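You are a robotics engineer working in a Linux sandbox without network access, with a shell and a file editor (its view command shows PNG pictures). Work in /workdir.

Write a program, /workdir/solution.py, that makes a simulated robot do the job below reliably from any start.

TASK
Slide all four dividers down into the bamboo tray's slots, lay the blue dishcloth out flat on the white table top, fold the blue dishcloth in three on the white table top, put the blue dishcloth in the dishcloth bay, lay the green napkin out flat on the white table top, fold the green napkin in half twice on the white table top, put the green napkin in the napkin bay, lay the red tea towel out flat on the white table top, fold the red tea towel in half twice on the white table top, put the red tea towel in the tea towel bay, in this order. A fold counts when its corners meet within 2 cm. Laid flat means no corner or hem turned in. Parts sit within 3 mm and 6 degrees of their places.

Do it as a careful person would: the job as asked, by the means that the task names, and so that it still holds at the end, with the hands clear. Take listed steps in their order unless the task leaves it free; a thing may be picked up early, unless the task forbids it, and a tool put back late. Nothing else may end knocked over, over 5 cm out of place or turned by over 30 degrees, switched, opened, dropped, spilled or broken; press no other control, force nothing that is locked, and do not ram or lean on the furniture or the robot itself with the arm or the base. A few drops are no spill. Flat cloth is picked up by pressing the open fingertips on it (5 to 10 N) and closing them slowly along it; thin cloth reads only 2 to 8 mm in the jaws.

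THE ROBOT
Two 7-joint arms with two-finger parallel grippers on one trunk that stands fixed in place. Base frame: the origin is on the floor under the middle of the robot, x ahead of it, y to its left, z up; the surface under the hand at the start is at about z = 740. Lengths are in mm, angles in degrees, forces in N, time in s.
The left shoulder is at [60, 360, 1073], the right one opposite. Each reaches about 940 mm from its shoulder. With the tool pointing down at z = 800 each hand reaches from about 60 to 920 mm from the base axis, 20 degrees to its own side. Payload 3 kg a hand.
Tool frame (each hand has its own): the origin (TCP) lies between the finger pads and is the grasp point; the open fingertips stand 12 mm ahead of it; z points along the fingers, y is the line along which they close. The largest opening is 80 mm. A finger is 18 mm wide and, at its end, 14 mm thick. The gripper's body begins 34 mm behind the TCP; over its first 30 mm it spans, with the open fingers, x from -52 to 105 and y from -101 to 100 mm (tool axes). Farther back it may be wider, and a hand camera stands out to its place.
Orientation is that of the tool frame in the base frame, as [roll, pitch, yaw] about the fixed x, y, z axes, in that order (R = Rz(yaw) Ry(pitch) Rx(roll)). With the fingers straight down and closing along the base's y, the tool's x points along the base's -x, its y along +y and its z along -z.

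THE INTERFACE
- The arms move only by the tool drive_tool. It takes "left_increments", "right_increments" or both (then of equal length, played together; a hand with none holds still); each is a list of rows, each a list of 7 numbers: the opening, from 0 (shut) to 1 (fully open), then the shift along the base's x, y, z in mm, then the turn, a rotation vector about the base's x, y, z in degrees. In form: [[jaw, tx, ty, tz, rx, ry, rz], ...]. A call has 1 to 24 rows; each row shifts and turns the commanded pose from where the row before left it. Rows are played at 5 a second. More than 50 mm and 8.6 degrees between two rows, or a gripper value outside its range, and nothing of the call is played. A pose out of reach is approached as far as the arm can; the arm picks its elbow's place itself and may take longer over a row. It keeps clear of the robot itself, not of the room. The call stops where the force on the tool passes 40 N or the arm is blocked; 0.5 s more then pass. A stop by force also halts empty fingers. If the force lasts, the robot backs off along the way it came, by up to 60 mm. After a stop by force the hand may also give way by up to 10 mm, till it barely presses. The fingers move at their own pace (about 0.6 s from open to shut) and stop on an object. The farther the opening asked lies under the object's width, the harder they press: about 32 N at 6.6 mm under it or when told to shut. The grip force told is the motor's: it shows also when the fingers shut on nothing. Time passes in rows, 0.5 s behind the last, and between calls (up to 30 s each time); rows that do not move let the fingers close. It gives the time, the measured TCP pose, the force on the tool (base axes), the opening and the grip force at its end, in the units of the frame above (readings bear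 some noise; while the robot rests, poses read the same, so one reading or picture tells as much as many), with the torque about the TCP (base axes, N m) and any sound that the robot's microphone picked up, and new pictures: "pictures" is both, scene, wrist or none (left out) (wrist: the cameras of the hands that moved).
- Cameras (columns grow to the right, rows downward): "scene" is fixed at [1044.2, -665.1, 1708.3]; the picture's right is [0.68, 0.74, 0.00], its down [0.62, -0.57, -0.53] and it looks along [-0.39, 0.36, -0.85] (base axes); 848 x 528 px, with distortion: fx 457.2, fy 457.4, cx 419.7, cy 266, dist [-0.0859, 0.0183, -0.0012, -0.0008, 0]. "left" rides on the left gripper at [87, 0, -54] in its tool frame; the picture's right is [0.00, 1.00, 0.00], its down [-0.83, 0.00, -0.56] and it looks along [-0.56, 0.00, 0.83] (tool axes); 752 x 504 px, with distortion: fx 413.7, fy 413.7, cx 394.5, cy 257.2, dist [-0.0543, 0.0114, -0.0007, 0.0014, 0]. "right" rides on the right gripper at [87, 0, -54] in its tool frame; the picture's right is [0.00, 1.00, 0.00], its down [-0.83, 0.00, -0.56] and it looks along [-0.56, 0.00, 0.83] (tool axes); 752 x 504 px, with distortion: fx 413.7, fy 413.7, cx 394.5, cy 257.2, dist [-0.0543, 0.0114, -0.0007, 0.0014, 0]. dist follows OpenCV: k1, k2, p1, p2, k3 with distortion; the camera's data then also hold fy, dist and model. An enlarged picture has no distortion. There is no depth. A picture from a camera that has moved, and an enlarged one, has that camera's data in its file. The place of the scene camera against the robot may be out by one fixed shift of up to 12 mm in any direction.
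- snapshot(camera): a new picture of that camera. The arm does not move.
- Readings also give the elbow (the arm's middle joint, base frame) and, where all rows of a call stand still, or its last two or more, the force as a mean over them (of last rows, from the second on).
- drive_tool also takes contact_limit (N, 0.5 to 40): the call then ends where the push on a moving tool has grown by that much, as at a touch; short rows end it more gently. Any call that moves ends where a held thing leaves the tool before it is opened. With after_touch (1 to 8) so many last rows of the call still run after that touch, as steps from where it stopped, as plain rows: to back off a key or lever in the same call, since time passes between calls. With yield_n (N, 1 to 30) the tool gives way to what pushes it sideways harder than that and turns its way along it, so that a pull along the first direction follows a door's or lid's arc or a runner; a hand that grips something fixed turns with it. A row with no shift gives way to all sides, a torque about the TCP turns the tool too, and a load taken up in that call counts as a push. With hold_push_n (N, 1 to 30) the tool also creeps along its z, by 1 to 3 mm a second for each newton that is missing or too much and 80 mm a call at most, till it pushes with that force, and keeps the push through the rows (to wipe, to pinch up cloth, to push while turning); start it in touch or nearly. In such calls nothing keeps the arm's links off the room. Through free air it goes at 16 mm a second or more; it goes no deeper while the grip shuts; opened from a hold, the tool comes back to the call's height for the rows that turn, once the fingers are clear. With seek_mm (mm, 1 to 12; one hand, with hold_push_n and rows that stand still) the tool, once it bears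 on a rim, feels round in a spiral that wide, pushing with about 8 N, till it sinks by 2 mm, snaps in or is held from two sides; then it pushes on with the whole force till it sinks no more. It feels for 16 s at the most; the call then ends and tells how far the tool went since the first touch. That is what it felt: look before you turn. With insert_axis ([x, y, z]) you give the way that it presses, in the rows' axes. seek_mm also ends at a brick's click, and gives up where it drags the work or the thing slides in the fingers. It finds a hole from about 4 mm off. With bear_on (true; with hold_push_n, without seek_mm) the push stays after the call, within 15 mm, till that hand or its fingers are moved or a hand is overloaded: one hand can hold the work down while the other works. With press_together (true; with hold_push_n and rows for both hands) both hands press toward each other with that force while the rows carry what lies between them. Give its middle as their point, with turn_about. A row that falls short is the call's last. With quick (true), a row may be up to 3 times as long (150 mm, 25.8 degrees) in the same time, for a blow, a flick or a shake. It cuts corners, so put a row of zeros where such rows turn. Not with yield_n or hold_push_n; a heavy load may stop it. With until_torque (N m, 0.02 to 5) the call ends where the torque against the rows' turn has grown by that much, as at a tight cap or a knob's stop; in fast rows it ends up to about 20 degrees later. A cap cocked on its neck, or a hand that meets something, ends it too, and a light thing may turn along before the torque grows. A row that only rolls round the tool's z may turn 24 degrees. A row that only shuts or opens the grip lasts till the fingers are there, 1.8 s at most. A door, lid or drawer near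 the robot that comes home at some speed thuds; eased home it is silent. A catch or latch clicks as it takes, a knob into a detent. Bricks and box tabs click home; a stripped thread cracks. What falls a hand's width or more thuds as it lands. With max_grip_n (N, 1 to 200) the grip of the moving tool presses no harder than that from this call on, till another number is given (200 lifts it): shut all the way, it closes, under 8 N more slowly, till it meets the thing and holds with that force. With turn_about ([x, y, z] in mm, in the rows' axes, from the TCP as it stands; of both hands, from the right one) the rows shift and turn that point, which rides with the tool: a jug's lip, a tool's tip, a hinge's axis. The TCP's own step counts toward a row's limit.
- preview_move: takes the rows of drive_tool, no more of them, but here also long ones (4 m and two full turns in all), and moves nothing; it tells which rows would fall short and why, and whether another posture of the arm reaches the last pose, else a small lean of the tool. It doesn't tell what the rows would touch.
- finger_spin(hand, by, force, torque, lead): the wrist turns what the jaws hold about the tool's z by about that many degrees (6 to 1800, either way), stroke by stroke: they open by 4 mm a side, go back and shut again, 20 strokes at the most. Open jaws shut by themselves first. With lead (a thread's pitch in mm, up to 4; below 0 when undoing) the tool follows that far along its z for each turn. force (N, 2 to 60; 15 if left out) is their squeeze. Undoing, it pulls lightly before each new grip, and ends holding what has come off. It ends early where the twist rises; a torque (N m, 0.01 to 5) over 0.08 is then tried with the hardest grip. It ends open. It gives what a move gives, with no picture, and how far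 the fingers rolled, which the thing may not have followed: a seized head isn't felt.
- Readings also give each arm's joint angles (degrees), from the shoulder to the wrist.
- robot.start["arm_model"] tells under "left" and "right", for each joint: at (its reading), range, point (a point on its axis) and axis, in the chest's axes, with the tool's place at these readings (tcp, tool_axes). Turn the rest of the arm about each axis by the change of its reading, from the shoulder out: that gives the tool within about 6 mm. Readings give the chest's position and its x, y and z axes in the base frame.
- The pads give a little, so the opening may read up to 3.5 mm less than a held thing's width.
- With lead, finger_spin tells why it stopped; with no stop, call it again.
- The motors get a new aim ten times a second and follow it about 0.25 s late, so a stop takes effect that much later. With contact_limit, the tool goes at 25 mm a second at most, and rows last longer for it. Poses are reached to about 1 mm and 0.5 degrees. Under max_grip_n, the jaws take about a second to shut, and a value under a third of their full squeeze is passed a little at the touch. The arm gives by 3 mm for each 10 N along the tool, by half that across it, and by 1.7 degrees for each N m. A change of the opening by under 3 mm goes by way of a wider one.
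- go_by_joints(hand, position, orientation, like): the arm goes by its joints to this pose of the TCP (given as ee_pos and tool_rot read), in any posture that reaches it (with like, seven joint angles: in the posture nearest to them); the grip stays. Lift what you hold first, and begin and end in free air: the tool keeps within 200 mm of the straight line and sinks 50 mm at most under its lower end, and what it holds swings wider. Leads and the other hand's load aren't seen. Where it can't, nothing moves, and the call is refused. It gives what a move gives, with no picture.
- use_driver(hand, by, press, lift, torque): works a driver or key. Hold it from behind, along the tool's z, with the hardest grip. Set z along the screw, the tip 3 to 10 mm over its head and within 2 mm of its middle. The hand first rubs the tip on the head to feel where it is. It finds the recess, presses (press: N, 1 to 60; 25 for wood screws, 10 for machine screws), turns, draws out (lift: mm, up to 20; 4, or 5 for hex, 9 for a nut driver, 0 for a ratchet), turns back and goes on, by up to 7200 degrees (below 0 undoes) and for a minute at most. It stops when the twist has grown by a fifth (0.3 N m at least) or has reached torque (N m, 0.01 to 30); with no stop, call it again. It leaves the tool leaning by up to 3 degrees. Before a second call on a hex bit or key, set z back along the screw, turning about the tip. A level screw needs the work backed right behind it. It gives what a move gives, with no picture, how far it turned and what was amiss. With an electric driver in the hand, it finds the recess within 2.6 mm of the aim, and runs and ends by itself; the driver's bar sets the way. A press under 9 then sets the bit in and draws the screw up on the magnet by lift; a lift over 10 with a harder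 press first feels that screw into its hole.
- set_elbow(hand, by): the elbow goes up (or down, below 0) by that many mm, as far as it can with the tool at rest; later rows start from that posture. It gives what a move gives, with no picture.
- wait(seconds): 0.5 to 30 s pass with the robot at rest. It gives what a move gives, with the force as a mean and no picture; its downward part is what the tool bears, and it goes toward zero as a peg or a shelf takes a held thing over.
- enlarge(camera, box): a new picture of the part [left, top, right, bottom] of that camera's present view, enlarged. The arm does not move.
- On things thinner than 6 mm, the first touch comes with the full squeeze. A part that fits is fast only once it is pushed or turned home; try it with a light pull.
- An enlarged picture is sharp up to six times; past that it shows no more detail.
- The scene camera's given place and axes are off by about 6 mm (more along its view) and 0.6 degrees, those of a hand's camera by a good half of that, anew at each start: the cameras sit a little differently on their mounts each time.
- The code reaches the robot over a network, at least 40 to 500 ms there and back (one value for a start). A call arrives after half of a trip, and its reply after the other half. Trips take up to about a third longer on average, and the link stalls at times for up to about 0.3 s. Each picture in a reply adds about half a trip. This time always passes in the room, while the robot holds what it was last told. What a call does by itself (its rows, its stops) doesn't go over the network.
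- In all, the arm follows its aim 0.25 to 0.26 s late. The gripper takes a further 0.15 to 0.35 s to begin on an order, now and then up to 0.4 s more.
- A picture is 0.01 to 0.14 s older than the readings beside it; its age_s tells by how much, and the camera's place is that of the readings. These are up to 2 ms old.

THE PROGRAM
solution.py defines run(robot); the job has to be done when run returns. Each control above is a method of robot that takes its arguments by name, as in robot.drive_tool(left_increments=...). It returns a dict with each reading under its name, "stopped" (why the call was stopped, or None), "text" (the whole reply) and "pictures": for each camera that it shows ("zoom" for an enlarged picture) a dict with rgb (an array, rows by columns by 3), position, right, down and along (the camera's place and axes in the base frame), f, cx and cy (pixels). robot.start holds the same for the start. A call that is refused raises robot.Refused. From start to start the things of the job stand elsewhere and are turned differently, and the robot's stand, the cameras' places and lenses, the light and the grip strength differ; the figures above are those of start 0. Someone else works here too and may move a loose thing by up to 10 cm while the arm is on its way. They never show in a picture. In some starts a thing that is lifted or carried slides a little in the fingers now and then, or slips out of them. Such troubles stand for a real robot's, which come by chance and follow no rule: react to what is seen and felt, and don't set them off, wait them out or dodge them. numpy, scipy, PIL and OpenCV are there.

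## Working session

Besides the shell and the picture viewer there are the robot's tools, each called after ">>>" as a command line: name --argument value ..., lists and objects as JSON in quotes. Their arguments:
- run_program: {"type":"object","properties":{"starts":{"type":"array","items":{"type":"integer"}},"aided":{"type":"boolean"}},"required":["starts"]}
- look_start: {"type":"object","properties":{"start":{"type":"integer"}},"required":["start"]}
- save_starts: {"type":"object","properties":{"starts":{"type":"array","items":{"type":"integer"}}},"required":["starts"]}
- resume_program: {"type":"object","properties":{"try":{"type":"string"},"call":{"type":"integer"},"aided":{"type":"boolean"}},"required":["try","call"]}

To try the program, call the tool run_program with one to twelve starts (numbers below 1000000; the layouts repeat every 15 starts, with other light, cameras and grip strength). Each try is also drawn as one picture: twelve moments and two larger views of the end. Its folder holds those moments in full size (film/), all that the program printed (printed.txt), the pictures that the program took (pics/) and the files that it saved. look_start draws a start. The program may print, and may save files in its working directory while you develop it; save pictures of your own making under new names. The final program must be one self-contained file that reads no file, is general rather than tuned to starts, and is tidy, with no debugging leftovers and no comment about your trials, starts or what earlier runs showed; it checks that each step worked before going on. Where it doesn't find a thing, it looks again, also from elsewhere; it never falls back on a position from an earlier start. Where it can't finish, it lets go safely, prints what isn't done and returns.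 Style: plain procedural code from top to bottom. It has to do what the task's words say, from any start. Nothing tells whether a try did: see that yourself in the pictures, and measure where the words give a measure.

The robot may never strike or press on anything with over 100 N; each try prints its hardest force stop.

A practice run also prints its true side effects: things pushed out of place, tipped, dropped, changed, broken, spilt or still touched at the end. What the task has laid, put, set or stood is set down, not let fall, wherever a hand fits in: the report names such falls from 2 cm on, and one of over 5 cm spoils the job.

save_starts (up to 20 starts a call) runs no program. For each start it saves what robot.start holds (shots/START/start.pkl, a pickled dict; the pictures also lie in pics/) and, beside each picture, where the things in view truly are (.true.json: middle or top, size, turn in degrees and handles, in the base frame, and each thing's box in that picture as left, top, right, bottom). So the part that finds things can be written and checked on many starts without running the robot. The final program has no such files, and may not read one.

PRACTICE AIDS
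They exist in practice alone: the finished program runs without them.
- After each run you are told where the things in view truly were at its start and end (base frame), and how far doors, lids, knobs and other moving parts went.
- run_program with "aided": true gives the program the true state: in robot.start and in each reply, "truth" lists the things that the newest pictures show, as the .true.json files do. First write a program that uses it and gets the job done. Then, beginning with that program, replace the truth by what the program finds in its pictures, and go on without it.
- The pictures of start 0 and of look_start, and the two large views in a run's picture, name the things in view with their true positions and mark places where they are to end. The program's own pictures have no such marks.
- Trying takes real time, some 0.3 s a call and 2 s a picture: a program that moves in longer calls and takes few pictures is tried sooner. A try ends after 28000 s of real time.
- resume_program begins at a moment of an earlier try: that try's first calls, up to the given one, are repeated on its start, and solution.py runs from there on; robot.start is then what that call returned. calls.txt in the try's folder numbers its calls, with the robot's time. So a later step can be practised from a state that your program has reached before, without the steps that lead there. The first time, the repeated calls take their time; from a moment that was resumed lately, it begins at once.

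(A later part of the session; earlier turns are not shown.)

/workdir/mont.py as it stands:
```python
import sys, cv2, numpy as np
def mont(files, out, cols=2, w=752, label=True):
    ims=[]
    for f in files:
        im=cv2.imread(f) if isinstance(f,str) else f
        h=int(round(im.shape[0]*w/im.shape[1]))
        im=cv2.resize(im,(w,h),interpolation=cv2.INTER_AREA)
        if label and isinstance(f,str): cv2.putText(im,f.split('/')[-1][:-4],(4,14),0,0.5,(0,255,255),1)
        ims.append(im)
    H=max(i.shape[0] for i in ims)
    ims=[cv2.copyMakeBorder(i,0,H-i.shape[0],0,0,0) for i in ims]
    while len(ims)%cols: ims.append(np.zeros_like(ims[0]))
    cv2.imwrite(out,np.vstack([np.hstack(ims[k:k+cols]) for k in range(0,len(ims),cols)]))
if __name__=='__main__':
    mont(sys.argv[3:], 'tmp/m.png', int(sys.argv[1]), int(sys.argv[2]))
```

View /workdir/tmp/m.png

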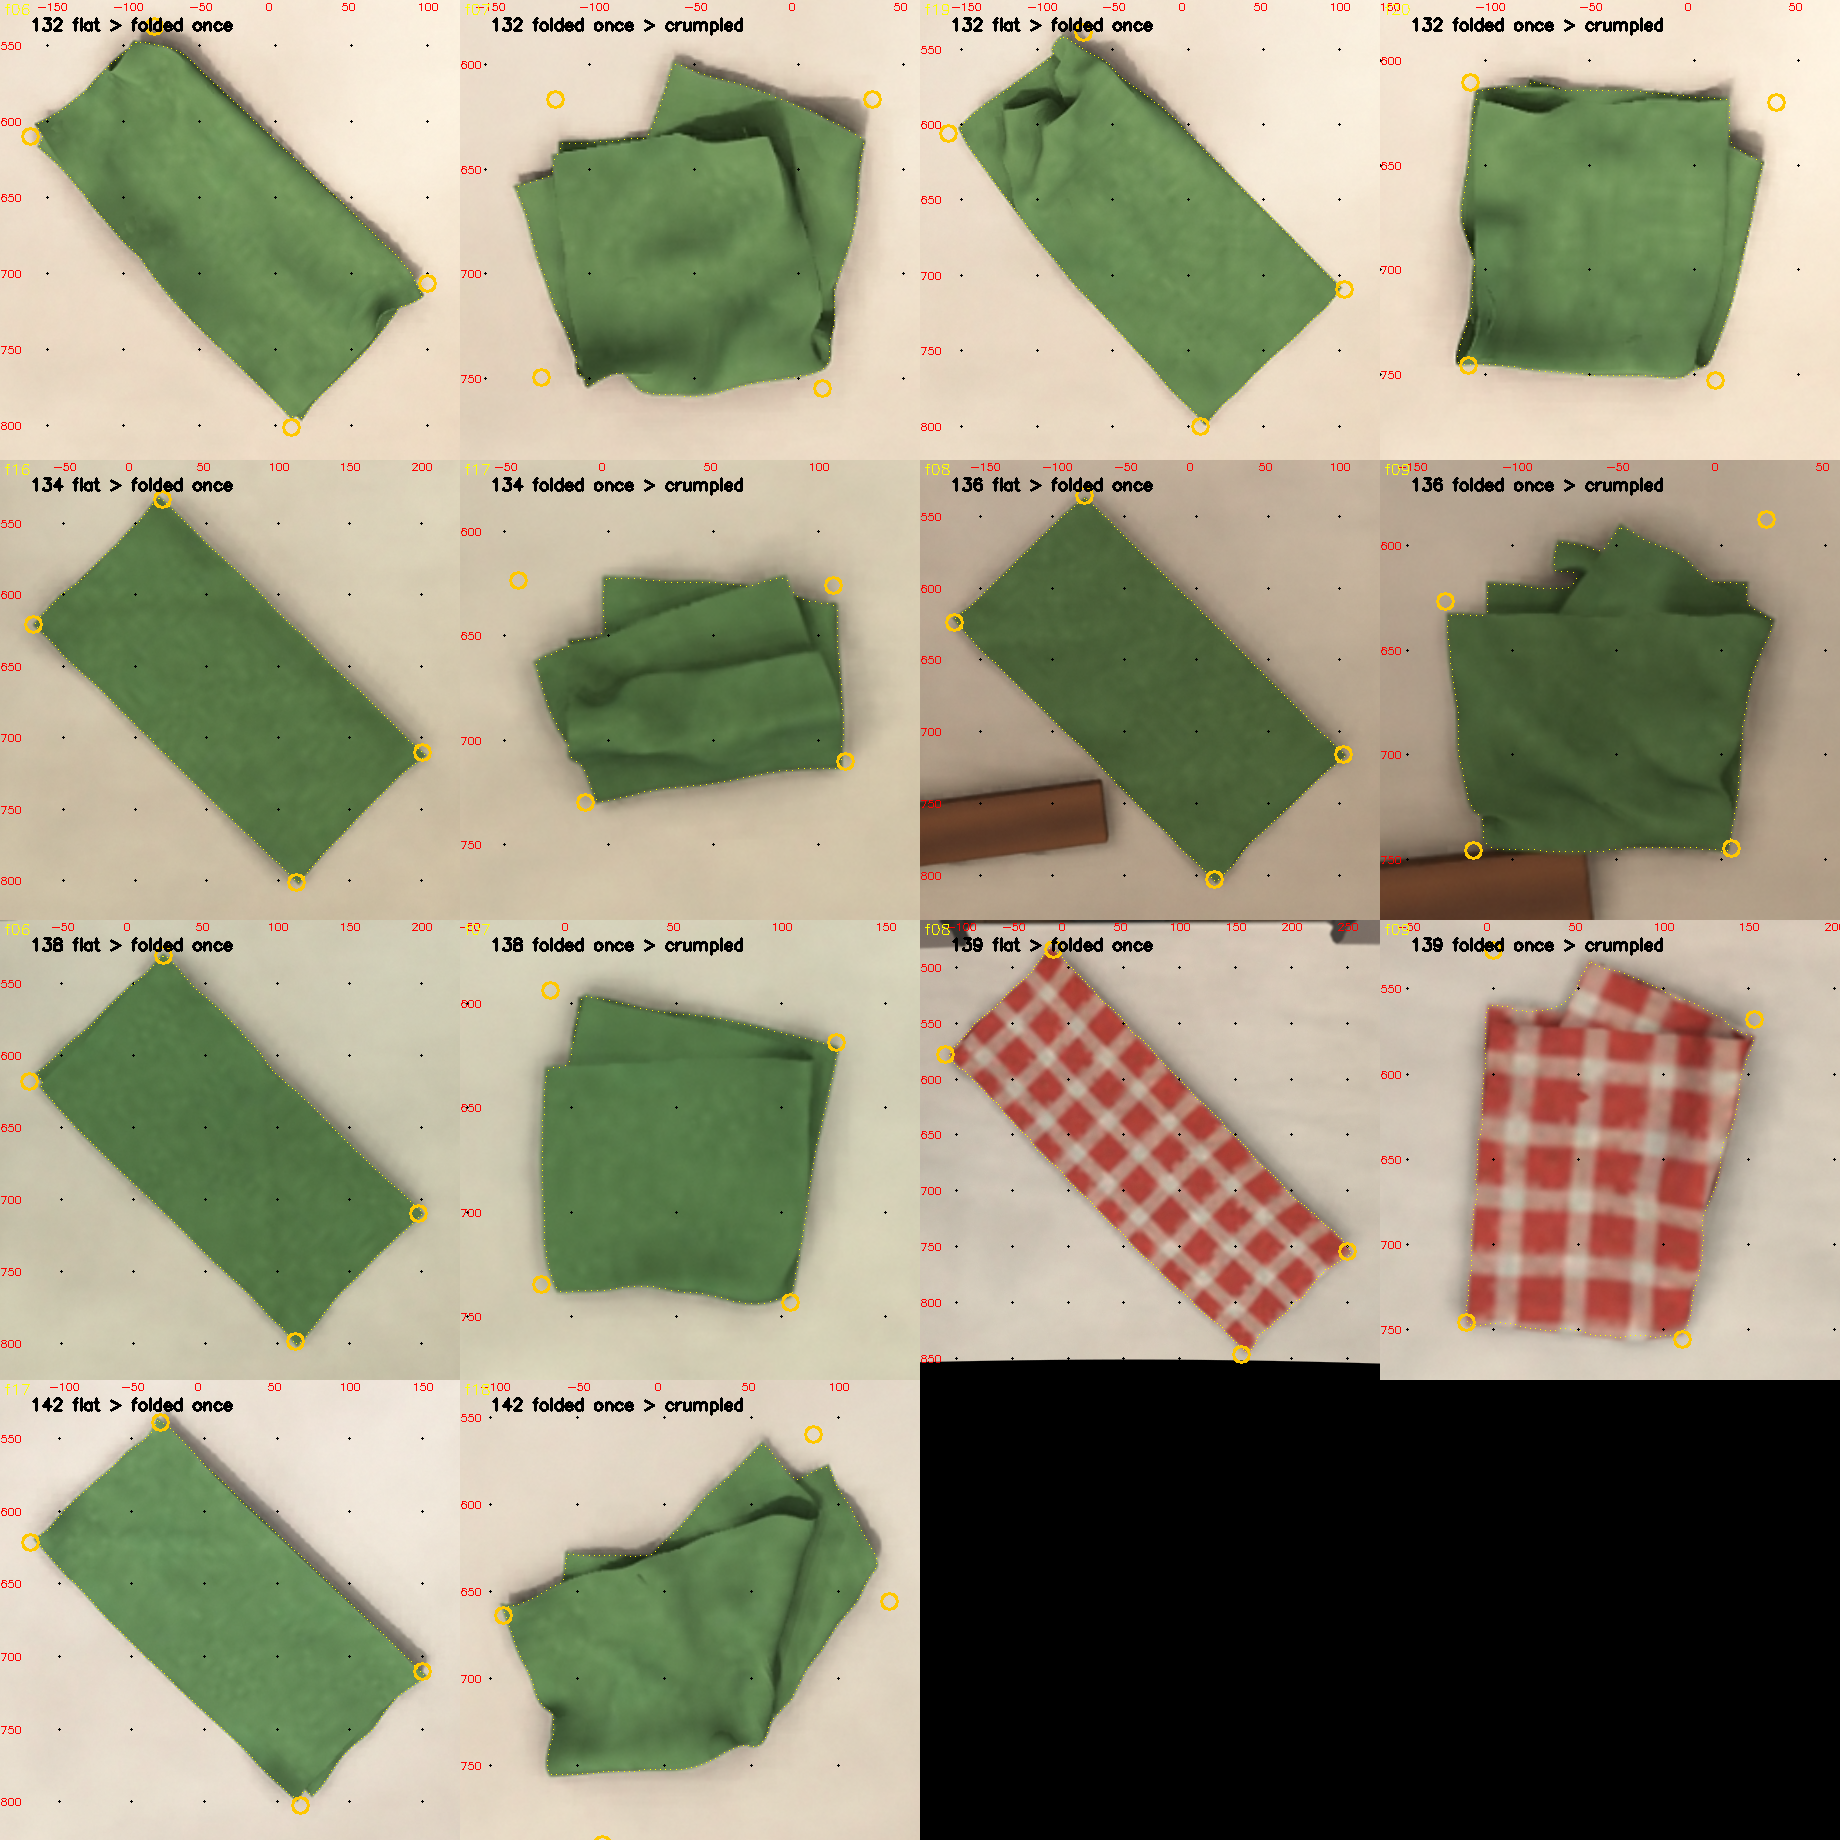

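```bash
cd /workdir && python3 mont.py 4 480 runs/034_start132/z02.png runs/034_start132/z03.png runs/034_start132/z05.png runs/034_start132/z06.png runs/034_start134/z02.png runs/034_start134/z03.png runs/034_start136/z02.png runs/034_start136/z03.png runs/034_start138/z02.png runs/034_start138/z03.png runs/034_start139/z02.png runs/034_start139/z03.png runs/034_start142/z02.png runs/034_start142/z03.png; for s in 132 134 138; do grep -n "" runs/034_start$s/calls.log | sed -n "$( [ $s = 132 ] && echo 158,172 || ( [ $s = 134 ] && echo 260,275 || echo 144,158 ) )p" | cut -c1-420; done
```

```text
158:158 real 1089 sim 354.1 drive_tool rows 3 {} | l [702.1, 97.6, 852.2] [-180.0, -0.2, 45.1] f [1.2, 0.3, -0.6] w 41.8 j [4, 43, 21, 92, -20, 49, -101] | r [537.7, -69.4, 851.7] [-179.8, -0.2, -134.7] f [0.2, 0.3, -0.6] w 41.8 j [42, 22, -11, 125, 7, 33, -19]
159:159 real 1098 sim 356.9 drive_tool rows 11 {'pictures': 'wrist', 'quick': True} | l [419.3, 470.0, 1048.3] [-179.6, 0.4, 179.9] f [-0.2, 0.2, -0.7] w 41.8 j [-21, -29, 4, 151, 3, 58, -20] | r [564.2, -29.4, 1046.7] [179.6, -34.5, 0.6] f [-0.3, 0.3, -1.0] w 79.8 j [39, 2, -5, 128, -44, 27, -110]
160:160 real 1102 sim None enlarge rows 0 {'camera': 'right', 'box': [200, 61, 593, 324]}
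161:161 real 1107 sim 361.2 drive_tool rows 7 {'quick': True} | l [626.8, -5.8, 840.1] [180.0, 20.7, 134.2] f [0.6, 0.1, -0.7] w 55.9 j [20, 35, 12, 113, -5, 12, -12] | r [680.9, -62.4, 835.7] [-179.8, 13.2, -45.7] f [0.5, 0.0, -0.5] w 56.1 j [22, 44, 1, 88, 14, 53, -120]
162:162 real 1111 sim 362.6 drive_tool rows 4 {} | l [627.7, -6.0, 761.6] [179.8, 20.4, 134.5] f [-0.2, 0.1, 0.6] w 55.9 j [25, 46, 8, 109, 0, 6, -16] | r [682.8, -62.0, 763.0] [180.0, 13.3, -45.7] f [0.7, 0.2, 0.0] w 56.1 j [23, 52, 1, 85, 16, 49, -122]
163:163 real 1120 sim 364.3 drive_tool rows 5 {'hold_push_n': 9} | l [630.7, -7.1, 756.0] [-180.0, 20.4, 134.6] f [-0.87, -0.92, 6.45] w 56.2 j [25, 47, 8, 108, 0, 6, -16] | r [682.1, -60.9, 755.7] [-179.9, 13.2, -45.9] f [-1.0, 0.0, 4.23] w 56.2 j [23, 53, 1, 85, 16, 48, -122] ## the right forearm leant on something, up to 9 N
164:164 real 1141 sim 367.3 drive_tool rows 3 {'hold_push_n': 9} | l [631.9, -7.9, 756.1] [179.8, 20.6, 134.6] f [0.17, -0.79, 9.43] w 2.1 j [25, 47, 8, 108, 0, 6, -16] | r [682.2, -60.0, 756.1] [-179.7, 13.5, -45.8] f [-1.18, -0.27, 9.25] w 3.4 j [22, 53, 1, 85, 16, 48, -122] ## the left wrist leant on something, up to 17 N
165:165 real 1150 sim 368.4 drive_tool rows 1 {} | l [631.3, -9.5, 756.6] [179.9, 20.9, 134.4] f [0.0, -0.8, 1.9] w 2.1 j [26, 47, 7, 108, 3, 5, -19] | r [682.7, -59.1, 756.6] [-179.7, 13.7, -45.8] f [-0.9, -0.3, 2.3] w 3.4 j [22, 53, 1, 85, 16, 48, -122] || stops so far: 1 / stopped in row 1 (left hand): the arm was blocked (hand on the other arm); the commanded pose is now the measured one
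166:166 real 1175 sim 372.3 drive_tool rows 14 {} | l [580.3, -12.0, 879.1] [-180.0, 16.4, 90.0] f [-2.4, 1.1, 2.0] w 2.3 j [1, 32, 34, 114, -6, 30, -56] | r [578.8, -86.1, 878.0] [179.8, 16.2, -89.9] f [2.0, -0.8, -2.6] w 3.4 j [20, 21, 7, 124, 24, 31, -85] || stops so far: 1
167:167 real 1179 sim None enlarge rows 0 {'camera': 'scene', 'box': [392, 152, 552, 251]}
168:168 real 1206 sim 376.9 drive_tool rows 24 {} | l [346.9, -13.6, 793.3] [179.8, 15.8, 89.9] f [-0.6, -4.1, -2.5] w 2.3 j [19, 24, 28, 148, -4, -1, -42] | r [346.4, -85.3, 765.1] [179.7, 15.9, -89.7] f [0.6, 4.2, 1.4] w 3.4 j [-18, 36, 39, 147, -90, 6, 14] || stops so far: 1 ## left hand out of reach, approached as far as the arm can: row 9 (row 9: the arm would meet the other arm; short by 26.0 mm and 0.0 degrees
169:169 real 1269 sim 382.4 drive_tool rows 24 {} | l [720.7, -12.0, 765.7] [-180.0, 16.0, 90.1] f [0.5, -0.5, 1.5] w 2.3 j [10, 62, 24, 76, -10, 39, -62] | r [721.2, -87.0, 767.1] [-179.8, 15.9, -90.3] f [-0.8, 1.1, 0.3] w 3.6 j [-20, 70, 51, 86, -47, 44, -50] || stops so far: 1
170:170 real 1273 sim None enlarge rows 0 {'camera': 'scene', 'box': [439, 205, 579, 292]}
171:171 real 1288 sim 384.8 drive_tool rows 7 {} | l [748.0, -11.4, 765.7] [-179.8, 15.9, 90.2] f [0.16, 0.23, 0.35] w 55.9 j [11, 67, 24, 65, -9, 45, -64] | r [749.3, -86.9, 766.8] [-179.9, 15.9, -90.6] f [0.21, 0.31, 0.03] w 56.8 j [-17, 73, 51, 77, -46, 48, -53] || stops so far: 1
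172:172 real 1293 sim 386.0 drive_tool rows 3 {} | l [748.9, -11.6, 854.4] [-179.8, 15.9, 90.3] f [0.2, 0.4, -1.0] w 55.9 j [9, 58, 25, 69, -8, 50, -63] | r [749.4, -86.7, 857.9] [-179.9, 15.9, -90.6] f [-0.7, -0.6, 0.0] w 56.8 j [-21, 65, 56, 81, -43, 54, -52] || stops so far: 1
260:260 real 2136 sim 694.4 drive_tool rows 3 {} | l [701.8, 194.7, 852.3] [180.0, -0.1, 44.9] f [-0.4, -0.8, -0.1] w 41.7 j [-8, 39, 26, 100, -22, 46, -107] | r [540.2, 34.0, 853.7] [-179.7, 0.3, -135.4] f [0.3, 0.3, 0.6] w 42.0 j [29, 30, 10, 112, -9, 39, 0] || stops so far: 3, the hardest at 40 N
261:261 real 2143 sim 697.5 drive_tool rows 7 {'pictures': 'wrist', 'quick': True} | l [565.3, 71.0, 1044.9] [-180.0, -34.0, 0.1] f [-1.4, -1.3, 0.3] w 80.2 j [-5, -2, 35, 133, -42, 23, -114] | r [421.3, -468.8, 1050.4] [180.0, 0.0, -179.9] f [0.4, 0.0, 0.6] w 42.0 j [-4, -30, -12, 151, -7, 59, -11] || stops so far: 3, the hardest at 40 N
262:262 real 2147 sim None enlarge rows 0 {'camera': 'left', 'box': [196, 50, 613, 329]}
263:263 real 2152 sim 703.7 drive_tool rows 11 {'quick': True} | l [630.7, 96.8, 836.6] [179.9, 20.1, 134.8] f [0.4, 0.4, -0.8] w 56.1 j [0, 32, 22, 122, -15, 10, -14] | r [690.4, 37.7, 835.4] [179.9, 13.2, -45.2] f [0.5, 0.4, -0.5] w 56.0 j [22, 55, 10, 70, 5, 60, -108] || stops so far: 3, the hardest at 40 N
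264:264 real 2155 sim 705.4 drive_tool rows 4 {} | l [630.7, 96.0, 763.4] [179.9, 20.1, 134.7] f [-0.3, 0.3, 0.1] w 56.1 j [6, 42, 16, 119, -18, 3, -12] | r [688.5, 36.7, 762.5] [179.9, 13.2, -45.2] f [-0.2, 0.0, 0.3] w 56.0 j [23, 62, 11, 67, 4, 55, -109] || stops so far: 3, the hardest at 40 N
265:265 real 2163 sim 707.3 drive_tool rows 5 {'hold_push_n': 9} | l [633.7, 93.4, 755.9] [-180.0, 20.3, 134.7] f [-0.41, 0.66, 4.08] w 56.1 j [6, 44, 15, 117, -18, 2, -12] | r [688.6, 38.7, 755.6] [-179.9, 13.0, -45.2] f [0.04, -1.08, 5.13] w 56.0 j [23, 63, 10, 66, 4, 54, -109] || stops so far: 3, the hardest at 40 N
266:266 real 2187 sim 711.0 drive_tool rows 3 {'hold_push_n': 9} | l [635.2, 92.9, 755.9] [179.8, 20.2, 135.0] f [-0.39, 0.13, 9.39] w 2.8 j [7, 44, 15, 117, -18, 2, -12] | r [688.2, 39.3, 756.5] [-180.0, 12.8, -45.2] f [-0.62, -1.24, 9.5] w 8.8 j [23, 63, 10, 66, 4, 54, -109] || stops so far: 3, the hardest at 40 N
267:267 real 2193 sim 712.1 drive_tool rows 1 {} | l [633.6, 93.5, 760.8] [179.9, 20.0, 135.0] f [-0.4, -0.4, 0.4] w 2.8 j [6, 43, 15, 118, -17, 3, -12] | r [686.0, 38.3, 760.4] [179.7, 12.9, -45.3] f [0.5, 0.5, 0.2] w 8.1 j [23, 62, 11, 68, 4, 54, -109] || stops so far: 3, the hardest at 40 N
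268:268 real 2219 sim 716.1 drive_tool rows 14 {} | l [580.1, 87.9, 878.7] [-179.8, 15.6, 90.0] f [-0.4, 0.2, 0.3] w 2.7 j [-23, 31, 48, 124, -15, 30, -58] | r [581.4, 11.9, 879.6] [-179.8, 15.5, -89.5] f [-0.2, 0.0, 0.0] w 2.6 j [25, 28, 10, 114, 16, 32, -71] || stops so far: 3, the hardest at 40 N
269:269 real 2224 sim None enlarge rows 0 {'camera': 'scene', 'box': [396, 230, 556, 330]}
270:270 real 2253 sim 721.0 drive_tool rows 24 {} | l [386.0, 88.3, 765.9] [-179.8, 15.8, 90.0] f [-0.2, -0.5, -0.1] w 2.7 j [1, 27, 32, 154, 0, -5, -61] | r [387.7, 12.0, 766.0] [-179.8, 15.7, -90.2] f [-0.3, 0.7, -0.7] w 2.6 j [30, 29, 21, 140, 35, 1, -77] || stops so far: 4, the hardest at 40 N / stopped in row 15 (left hand): the arm was blocked (hand on the other arm); the commanded pose is now the measured one
271:271 real 2257 sim None enlarge rows 0 {'camera': 'scene', 'box': [466, 210, 606, 297]}
272:272 real 2266 sim 723.0 drive_tool rows 2 {} | l [385.6, 88.0, 836.3] [-179.8, 15.7, 90.0] f [0.1, -0.9, 0.0] w 2.7 j [-24, 15, 58, 157, 3, 6, -61] | r [388.2, 12.2, 835.1] [-179.8, 15.6, -90.2] f [0.5, 0.3, 0.5] w 2.6 j [33, 16, 17, 144, 31, 10, -71] || stops so far: 4, the hardest at 40 N
273:273 real 2288 sim 726.2 drive_tool rows 11 {} | l [691.6, 88.0, 836.8] [180.0, 15.9, 89.9] f [0.2, 0.4, 0.2] w 2.8 j [-12, 47, 37, 99, -18, 38, -62] | r [693.1, 12.7, 836.5] [-179.9, 15.7, -90.1] f [-0.1, 0.0, -0.6] w 2.6 j [25, 46, 4, 87, 17, 41, -74] || stops so far: 4, the hardest at 40 N
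274:274 real 2301 sim 727.9 drive_tool rows 3 {} | l [690.6, 87.8, 775.3] [-179.9, 15.7, 89.9] f [0.1, -0.9, 0.4] w 2.8 j [-10, 55, 35, 96, -23, 34, -60] | r [693.1, 12.2, 775.4] [-179.7, 15.7, -90.1] f [-0.2, 0.8, 0.7] w 2.6 j [25, 53, 5, 85, 17, 36, -76] || stops so far: 4, the hardest at 40 N
275:275 real 2310 sim 729.8 drive_tool rows 1 {} | l [690.6, 87.9, 775.6] [-179.9, 15.8, 90.0] f [0.09, 0.01, 0.14] w 59.8 j [-10, 55, 35, 96, -23, 34, -60] | r [693.0, 12.2, 775.4] [-179.7, 15.7, -90.1] f [-0.17, 0.07, 0.3] w 59.4 j [25, 53, 5, 85, 17, 36, -76] || stops so far: 4, the hardest at 40 N
144:144 real 1011 sim 358.3 drive_tool rows 3 {} | l [699.6, 194.9, 851.1] [-179.9, 0.1, 44.8] f [-0.2, 0.5, -0.1] w 41.5 j [13, 35, 2, 102, -1, 43, -120] | r [542.1, 35.0, 852.7] [179.9, -0.1, -134.7] f [0.0, -0.7, -1.2] w 42.3 j [32, 30, 8, 111, -6, 39, -2] || stops so far: 1, the hardest at 40 N
145:145 real 1020 sim 361.4 drive_tool rows 7 {'pictures': 'wrist', 'quick': True} | l [565.0, 73.4, 1047.0] [179.9, -34.6, 0.1] f [1.1, -0.1, 0.1] w 79.5 j [27, -2, 3, 134, -44, 24, -113] | r [418.9, -470.1, 1048.7] [179.7, 0.0, 179.9] f [-0.3, -0.1, -0.1] w 42.3 j [1, -30, -17, 151, -10, 59, -9] || stops so far: 1, the hardest at 40 N
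146:146 real 1024 sim None enlarge rows 0 {'camera': 'left', 'box': [197, 54, 611, 332]}
147:147 real 1030 sim 366.6 drive_tool rows 11 {'quick': True} | l [625.1, 90.8, 835.9] [179.7, 20.3, 134.2] f [0.3, 0.3, -0.1] w 55.6 j [17, 30, 9, 123, 16, 9, -37] | r [681.7, 33.6, 836.4] [-179.8, 13.1, -45.6] f [-0.8, 0.0, -0.4] w 56.4 j [25, 52, 6, 74, 9, 58, -110] || stops so far: 1, the hardest at 40 N
148:148 real 1033 sim 368.2 drive_tool rows 4 {} | l [626.0, 95.1, 764.3] [-179.6, 20.2, 134.4] f [-0.3, 0.2, 0.2] w 55.6 j [14, 40, 12, 119, 16, 3, -40] | r [686.8, 33.6, 762.6] [179.6, 13.3, -45.7] f [-0.2, 1.0, -0.2] w 56.5 j [25, 62, 7, 68, 8, 55, -111] || stops so far: 1, the hardest at 40 N
149:149 real 1043 sim 370.0 drive_tool rows 5 {'hold_push_n': 9} | l [630.4, 91.8, 755.7] [180.0, 20.3, 134.3] f [-0.4, 0.42, 4.27] w 55.6 j [15, 42, 11, 118, 16, 2, -39] | r [687.0, 35.7, 755.5] [180.0, 13.0, -45.7] f [-0.8, -1.17, 5.75] w 56.5 j [25, 62, 7, 68, 8, 54, -111] || stops so far: 1, the hardest at 40 N
150:150 real 1066 sim 374.1 drive_tool rows 3 {'hold_push_n': 9} | l [631.0, 90.8, 756.0] [-180.0, 20.2, 134.5] f [-0.68, -0.07, 9.74] w 10.5 j [16, 42, 11, 118, 16, 2, -39] | r [686.7, 36.6, 755.8] [180.0, 13.2, -45.5] f [-0.16, -0.22, 9.47] w 10.4 j [25, 63, 7, 67, 8, 54, -111] || stops so far: 1, the hardest at 40 N
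151:151 real 1077 sim 375.7 drive_tool rows 1 {} | l [629.0, 91.0, 760.1] [-179.8, 20.0, 134.6] f [1.8, -1.4, -0.3] w 10.5 j [16, 41, 11, 118, 16, 3, -38] | r [684.8, 36.8, 760.5] [179.9, 13.3, -45.5] f [-1.9, 1.9, 0.4] w 8.6 j [25, 62, 7, 68, 8, 54, -111] || stops so far: 1, the hardest at 40 N
152:152 real 1102 sim 379.6 drive_tool rows 13 {} | l [579.9, 89.5, 879.9] [179.9, 15.6, 89.8] f [-0.1, -3.4, -1.2] w 10.4 j [-17, 27, 42, 125, -7, 29, -64] | r [579.1, 11.8, 879.2] [179.7, 15.5, -90.3] f [-0.6, 3.8, 0.1] w 8.5 j [31, 27, 4, 114, 21, 33, -73] || stops so far: 1, the hardest at 40 N
153:153 real 1106 sim None enlarge rows 0 {'camera': 'scene', 'box': [388, 223, 548, 322]}
154:154 real 1160 sim 386.7 drive_tool rows 24 {} | l [520.8, 91.3, 766.8] [179.9, 15.4, 90.0] f [0.3, 0.1, -0.2] w 10.4 j [-30, 50, 49, 128, -60, 23, -26] | r [520.2, 10.4, 766.2] [179.7, 15.2, -90.2] f [0.2, -0.3, 0.5] w 1.7 j [33, 36, 6, 120, 31, 17, -81] || stops so far: 1, the hardest at 40 N
155:155 real 1188 sim 389.3 drive_tool rows 8 {} | l [719.6, 89.0, 767.1] [179.9, 15.4, 90.0] f [0.3, -0.4, -0.3] w 10.4 j [-20, 69, 51, 86, -47, 44, -50] | r [720.2, 9.1, 765.9] [180.0, 15.3, -90.1] f [0.5, -0.5, 1.7] w 1.7 j [27, 58, 0, 76, 21, 41, -78] || stops so far: 1, the hardest at 40 N
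156:156 real 1194 sim None enlarge rows 0 {'camera': 'scene', 'box': [342, 258, 482, 345]}
157:157 real 1209 sim 392.0 drive_tool rows 7 {} | l [748.0, 90.8, 766.5] [180.0, 15.5, 90.0] f [0.25, 0.22, 0.1] w 56.4 j [-17, 72, 51, 78, -45, 48, -54] | r [748.6, 10.0, 765.8] [179.8, 15.1, -90.1] f [0.09, 0.01, 0.19] w 55.7 j [26, 64, 0, 64, 19, 46, -76] || stops so far: 1, the hardest at 40 N
158:158 real 1212 sim 393.5 drive_tool rows 3 {} | l [747.8, 90.7, 856.4] [180.0, 15.5, 90.0] f [0.7, 0.2, -0.2] w 56.4 j [-21, 65, 56, 81, -43, 54, -52] | r [749.1, 10.1, 855.0] [179.8, 15.1, -90.1] f [0.0, 0.6, 0.6] w 55.7 j [27, 55, -1, 68, 18, 52, -75] || stops so far: 1, the hardest at 40 N
```

View /workdir/tmp/m.png

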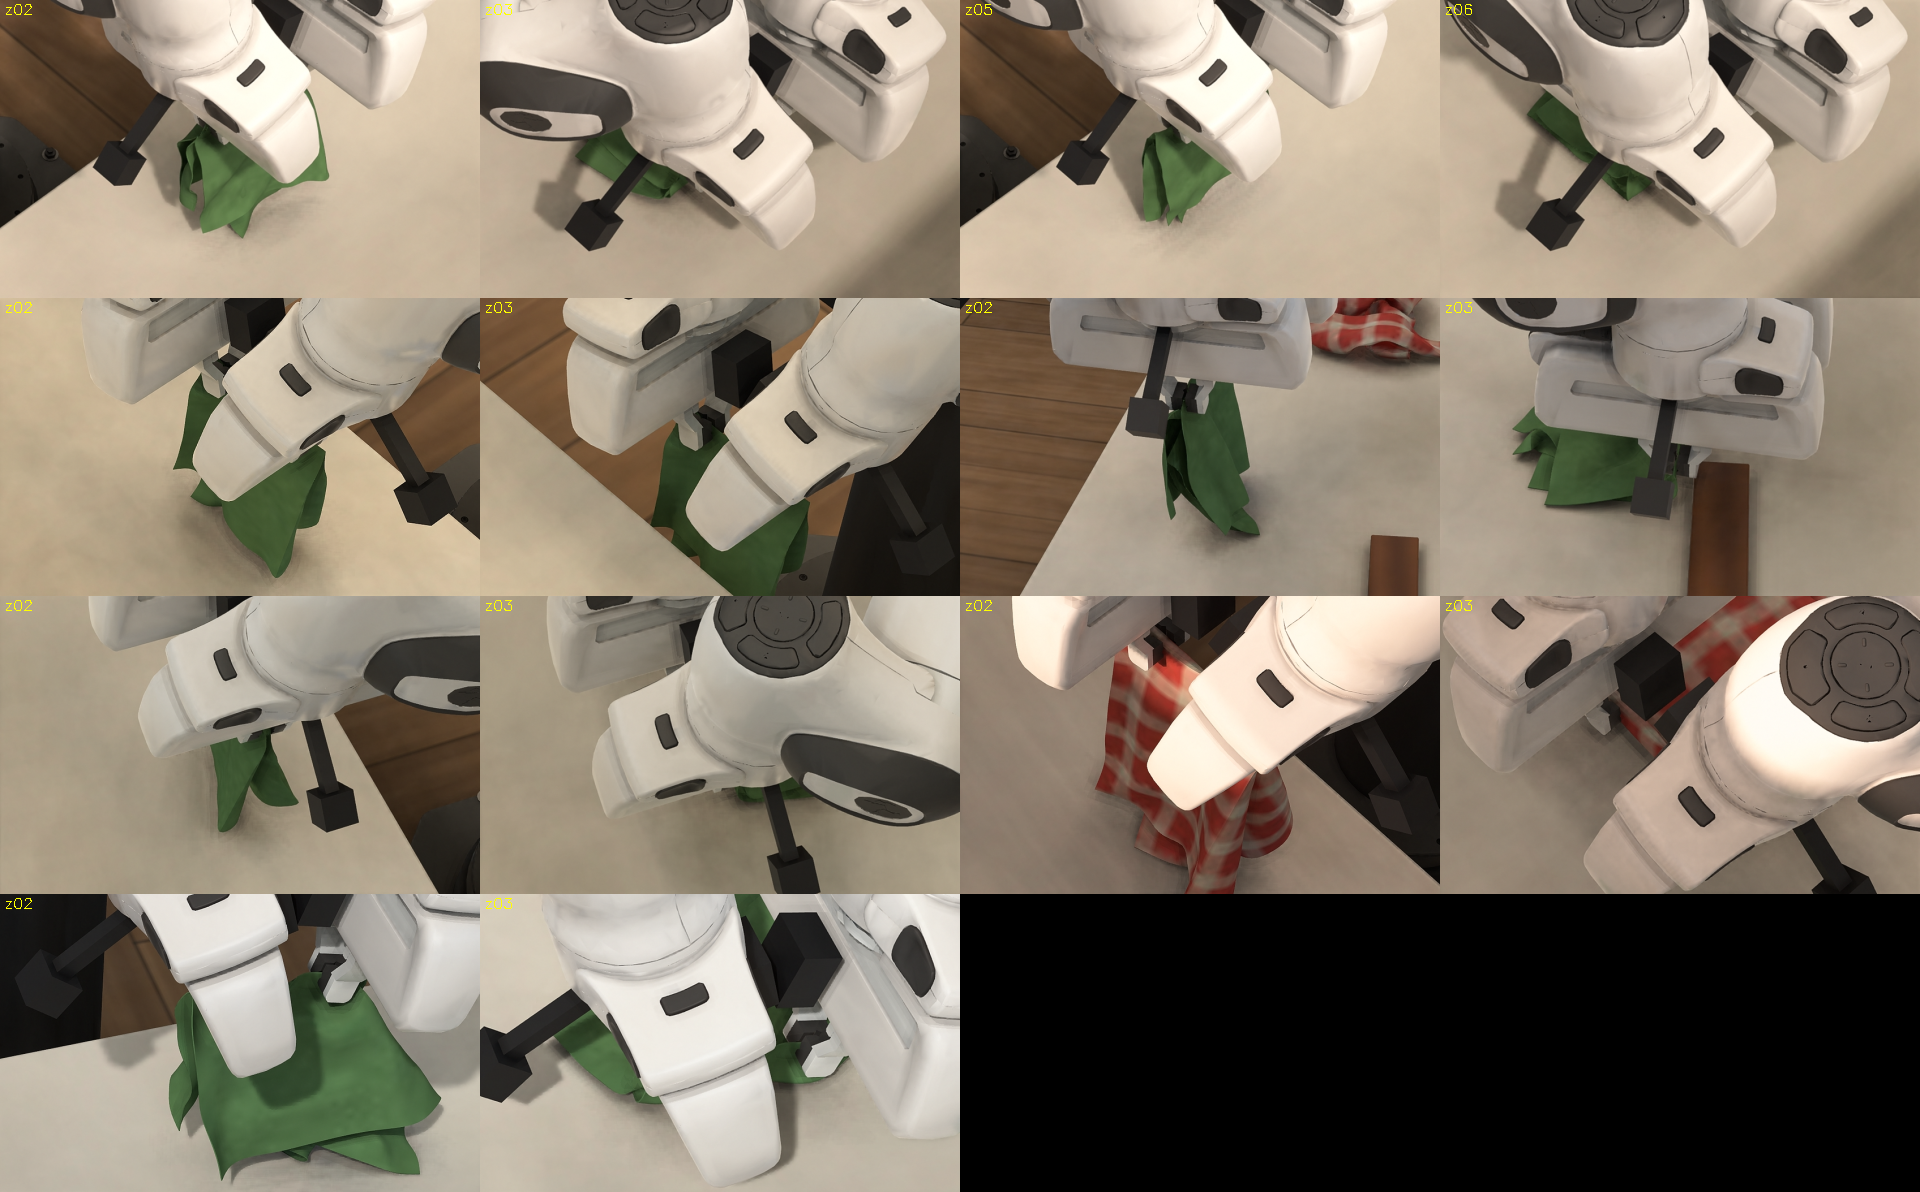

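```bash
cd /workdir && grep -l "folded once >" runs/0*/notes.txt | wc -l; grep "folded once >" runs/0[23][0-9]_*/notes.txt | grep -v 034_ | sed 's/runs.//; s/.notes.txt//' | cut -c1-170; ls old; ls exp*.py
```

```text
16
031_start100:[285 649] shot 12 folded once > crumpled area 18128 at [685.4 -28.4] [131.3 164.8 134.1 125.5] [22.2 32.5]
031_start103:[238 583] shot 16 folded once > crumpled area 17900 at [691.5 -29.5] [130.6 142.9 136.1 134.1] [16.9 20. ]
032_start108:[571 1398] shot 40 folded once > folded area 25180 at [654.5  51. ] [192.9 124.4 186.9 143.9] [6.5 9.7]
032_start109:[498 1345] shot 37 folded once > crumpled area 27954 at [653.9  51.3] [199.2 126.  194.5 167.2] [18.9 24.9]
032_start111:[526 1441] shot 40 folded once > crumpled area 28779 at [641.7  57. ] [188.4 131.8 212.8 162.4] [18.  30.6]
032_start112:[357 907] shot 28 folded once > crumpled area 18182 at [679.7  -6.3] [150.7 139.6 121.8 136. ] [18.  15.2]
032_start112:[574 1489] shot 50 folded once > folded area 24711 at [650.    1.1] [191.3 127.8 182.2 139.9] [ 7.4 11.2]
032_start114:[356 921] shot 25 folded once > folded area 16839 at [680.2  46. ] [128.7 123.1 133.6 137.6] [10.2 10.5]
032_start116:[525 1286] shot 45 folded once > crumpled area 34227 at [648.9  71.3] [182.8 117.7 245.6 235.5] [24.7 19.5]
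032_start118:[432 1082] shot 34 folded once > crumpled area 32869 at [645.4  46.9] [201.6 141.1 203.2 219.5] [37.8 47.8]
032_start118:[512 1276] shot 42 folded once > crumpled area 27602 at [641.3  53.7] [208.4 131.2 194.2 152.3] [18.5 26.2]
033_start121:[130 390] shot 11 folded once > folded area 25492 at [643.7 -50.3] [188.6 131.2 192.6 137.6] [2.7 4. ]
f_handling_exp3.txt
src_0150
src_0200
src_0310
src_0320
src_0520
src_0625
src_a
exp.py
exp2.py
exp3.py
exp4.py
exp5.py
exp6.py
exp7.py
exp8.py
exp9.py
```

```bash
cd /workdir && python3 mont.py 6 320 runs/031_start100/f12.png runs/031_start103/f16.png runs/032_start108/f40.png runs/032_start109/f37.png runs/032_start111/f40.png runs/032_start112/f28.png runs/032_start112/f50.png runs/032_start114/f25.png runs/032_start116/f45.png runs/032_start118/f34.png runs/032_start118/f42.png runs/033_start121/f11.png; for d in runs/0*; do :; done; ls -d runs/0* | sed 's/_start.*//' | uniq -c | tr '\n' ' '; cat notes*.md 2>/dev/null | head -50
```

```text
      1 runs/002       2 runs/003       2 runs/004       8 runs/005       1 runs/006      12 runs/007      10 runs/008      12 runs/009      12 runs/010      12 runs/011      12 runs/012      12 runs/013       1 runs/014      12 runs/015       1 runs/016       1 runs/017       1 runs/018       1 runs/019       1 runs/020       1 runs/021       1 runs/022       1 runs/023       1 runs/024       1 runs/025       1 runs/026      12 runs/027       1 runs/028       1 runs/029       1 runs/030      12 runs/031      12 runs/032      12 runs/033      12 runs/034 
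```

View /workdir/tmp/m.png

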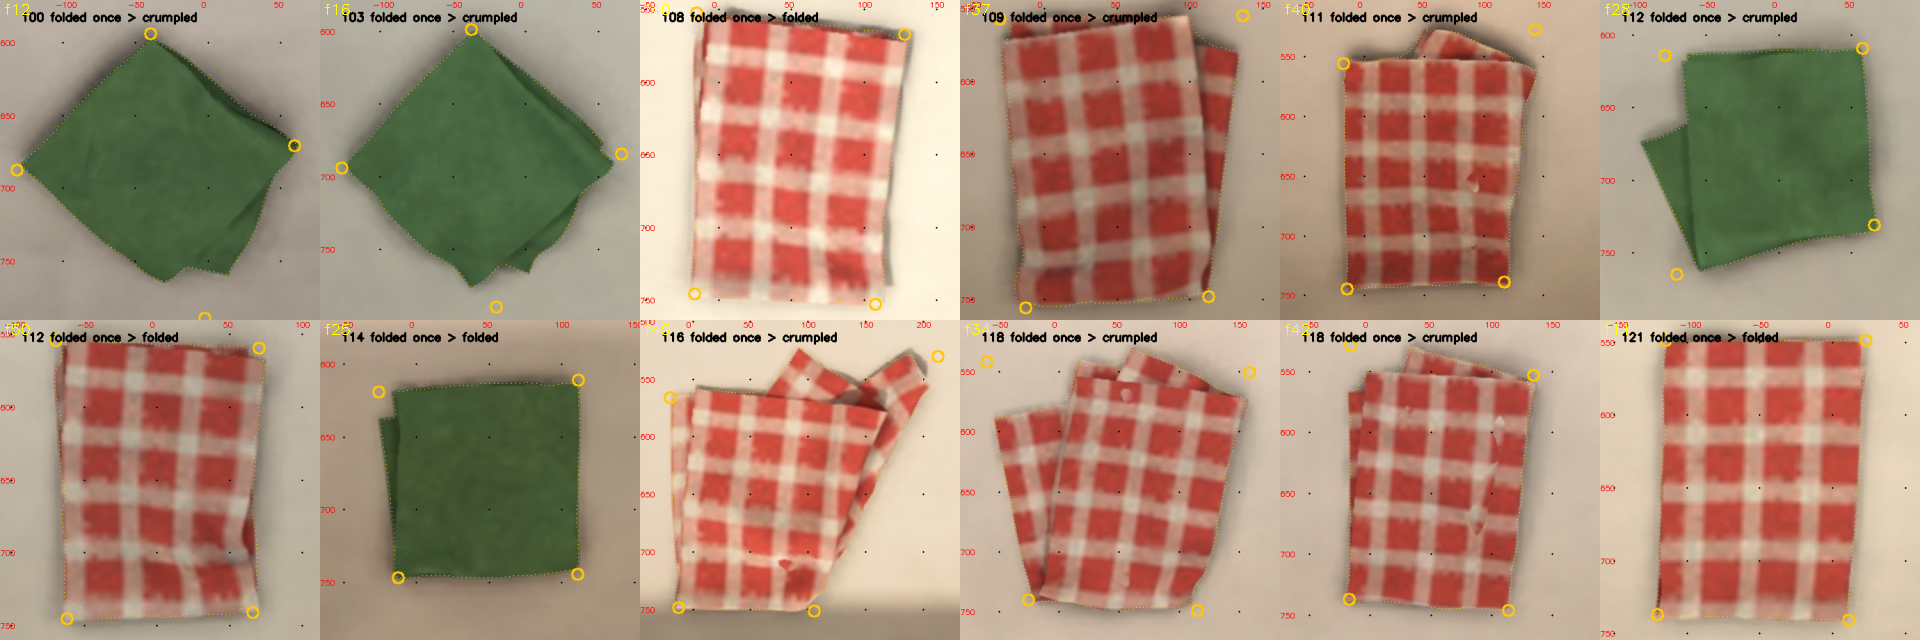

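```bash
cd /workdir && for r in 016 020 024 026 028 029 030; do d=$(ls -d runs/${r}_*); echo == $d; ls $d | tr '\n' ' '; echo; head -3 $d/calls.txt | cut -c1-200; tail -1 $d/calls.txt | cut -c1-100; head -c 600 $d/notes.txt; echo; tail -1 $d/calls.log | cut -c1-60; stat -c '%y' $d/calls.log; done
```

```text
== runs/016_start82
calls.log calls.txt film film.png notes.txt pics printed.txt r1.png r2.png solution.py z01.png z02.png z03.png z04.png z05.png z06.png 
1 1.7 s drive_tool
2 5.8 s drive_tool
3 8.7 s drive_tool
56 154.9 s drive_tool
[2] start 102.0 area 49648 [287.07 251.33 124.65 293.2 ] [24.02 45.86]
[7] pinch [58, 58] 1 [752.2   7.6 753.    6.6] [752.4   6.4   1.1 753.3   7.5   2.3] 7.3
[12] shake [20.0, 0, 0] 1.1 2.3 None
[14] shake [40.0, 0, 0] 1.1 2.3 None
[16] shake [0.0, 0, 35] 1.1 2.3 None
[18] shake [70.0, 0, 0] 1.1 2.3 None
[23] laid 154.9 area 59495 [232.18 232.87 253.92 263.48] [28.04 25.58]

23 real 187 sim 154.9 drive_tool rows 11 {'pictures': 'wrist
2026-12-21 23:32:02.858095436 +0000
== runs/020_start82
calls.log calls.txt film film.png notes.txt pics printed.txt r1.png solution.py 
1 1.7 s drive_tool
2 5.8 s drive_tool
3 8.7 s drive_tool
66 183.3 s drive_tool
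[3] start 165.8 area 61153 [239.6  244.85 251.87 258.93] [17.07 24.59]
[3] unwind left [58.3, -68.8, -60.7, 145.4, -54.4, 87.9, 28.7]
[8] pinch [42, 42] 0 [753.7   7.2 753.6   6.8] [753.8   7.3   2.1   2.  753.6   4.4   1.8  23.8] 3.9

10 real 56 sim 183.3 drive_tool rows 2 {} | l [656.8, 110.1,
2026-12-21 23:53:41.550511313 +0000
== runs/024_start82
c1.png c2.png calls.log calls.txt film film.png hleft.png hright.png notes.txt pics printed.txt r1.png r2.png solution.py z01.png 
1 1.7 s drive_tool
2 5.8 s drive_tool
3 8.7 s drive_tool
87 237.4 s drive_tool
[2] start 194.1 area 33966 [265.48 142.97 251.64 121.76] [7.37 6.8 ]
[7] pinch [50, 50] 0 [754.9   9.7 755.3   9.2] [755.    9.2   5.4   5.8 755.6   7.    8.4   3.3] 8.2
[10] watch lifted 1 [(4.9, 4.0), (1.8, 22.6)]
[14] fold2 227.4 area 16738 [132.21 125.59 145.74 125.86] [18.63 18.63]

17 real 157 sim 237.4 drive_tool rows 11 {'pictures': 'wrist
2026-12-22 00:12:49.178179747 +0000
== runs/026_start82
calls.log calls.txt film film.png notes.txt pics printed.txt r1.png solution.py z01.png z02.png 
1 1.7 s drive_tool
2 5.8 s drive_tool
3 8.7 s drive_tool
97 256.8 s drive_tool
[5] pinch [80] 0 [753.   8.] [753.8   8.2   6.8   5.7] 7.9
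[7] watch hung 1 [(3.6, 29.8)]
[9] watch half 2 [(3.6, 30.1)]
[13] moved 256.8 area 15380 [117.85 144.13 127.14 109.08] [15.76  9.82]

13 real 129 sim 256.8 drive_tool rows 11 {'pictures': 'wrist
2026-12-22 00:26:36.138011451 +0000
== runs/028_start90
calls.log calls.txt f01.png f02.png film film.png notes.txt pics printed.txt solution.py z01.png z02.png z03.png z04.png z05.png 
1 1.8 s drive_tool
2 5.9 s drive_tool
3 8.3 s drive_tool
94 233.1 s drive_tool
[1] real 01:17:31
[2] before true [[656, 126, 743], [551, 105, 754], [531, -41, 756], [666, -6, 745]] top 769.0 spread 209
[2] before 202.4 area 20503 [199.2  114.56 121.1  172.41] [18.07 27.8 ]
[5] pressed [534.8  33.1 756.7] [534.45  32.43 758.  ] [0.6, 0.5, 1.6]
[6] watch pressed 1 [(39.9, 0.0)]
[7] closed [549.8  33.6 754.8] 4.5 [0.0, 0.3, 4.4] None
[8] watch closed 2 [(4.5, 4.3)]
[11] watch turned 3 [(2.5, 35.4)]
[13] watch rim 4 [(2.5, 35.1)]
[15] watch in 5 [(2.5, 35.1)]
[15] held 2.5
[17] stowed true [[693, -439, 747], [573, -457, 746], [606, -578, 753], [728, -591, 751]] top 779.0 spr
17 real 153 sim 233.1 drive_tool rows 4 {'pictures': 'wrist'
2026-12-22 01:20:00.846121899 +0000
== runs/029_start89
calls.log calls.txt f01.png f02.png film film.png notes.txt pics printed.txt solution.py z01.png z02.png z03.png z04.png 
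1 1.8 s drive_tool
2 5.6 s drive_tool
3 7.8 s drive_tool
72 186.4 s drive_tool
[1] real 01:29:17
[2] before true [[726, 97, 743], [652, 83, 745], [650, -162, 749], [739, -147, 744]] top 770.0 spread 270
[2] before 160.5 area 23961 [ 93.45 264.87  88.53 267.7 ] [10.85 14.93]
[5] pressed [ 690.9 -158.9  759.8] [ 690.3  -160.88  759.61] [-5.0, -2.5, 7.0]
[6] watch pressed 1 [(34.0, 0.8)]
[7] closed [ 691.9 -146.4  759.8] 2.8 [0.5, -2.5, 5.4] None
[8] watch closed 2 [(2.8, 44.1)]
[11] watch rim 3 [(2.2, 44.7)]
[13] watch in 4 [(2.2, 44.2)]
[13] held 2.2
[15] stowed true [[701, -312, 773], [649, -564, 753], [710, -563, 760], [776, -331, 750]] top 791.0 spread 265
[15] stowed 
15 real 89 sim 186.4 drive_tool rows 12 {'pictures': 'wrist'
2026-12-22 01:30:44.546144083 +0000
== runs/030_start95
calls.log calls.txt f01.png f02.png film film.png notes.txt pics printed.txt solution.py z01.png z02.png z03.png 
1 1.7 s drive_tool
2 5.9 s drive_tool
3 8.3 s drive_tool
71 196.7 s drive_tool
[1] real 01:39:03
[2] before true [[708, 138, 749], [648, 132, 748], [657, -135, 764], [730, -127, 752]] top 765.0 spread 278
[2] before 167.4 area 23908 [ 81.55 272.19  96.59 279.95] [16.05 17.36]
[6] pinch [80] 0 [754.    9.1] [752.4   8.2  10.4  25.7] 3.6
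[7] watch closed 1 [(10.4, 25.7)]
[10] watch rim 2 [(10.3, 25.8)]
[12] watch in 3 [(10.3, 25.1)]
[12] held 10.3
[14] stowed true [[703, -307, 765], [626, -347, 748], [664, -580, 748], [720, -575, 764]] top 777.0 spread 276
[14] stowed 196.7 area 25386 [ 85.49 298.03 104.92 274.54] [23.4  26.76]
[14] real 01:41:11

14 real 130 sim 196.7 drive_tool rows 6 {'pictures': 'wrist'
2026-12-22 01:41:10.654165662 +0000
```

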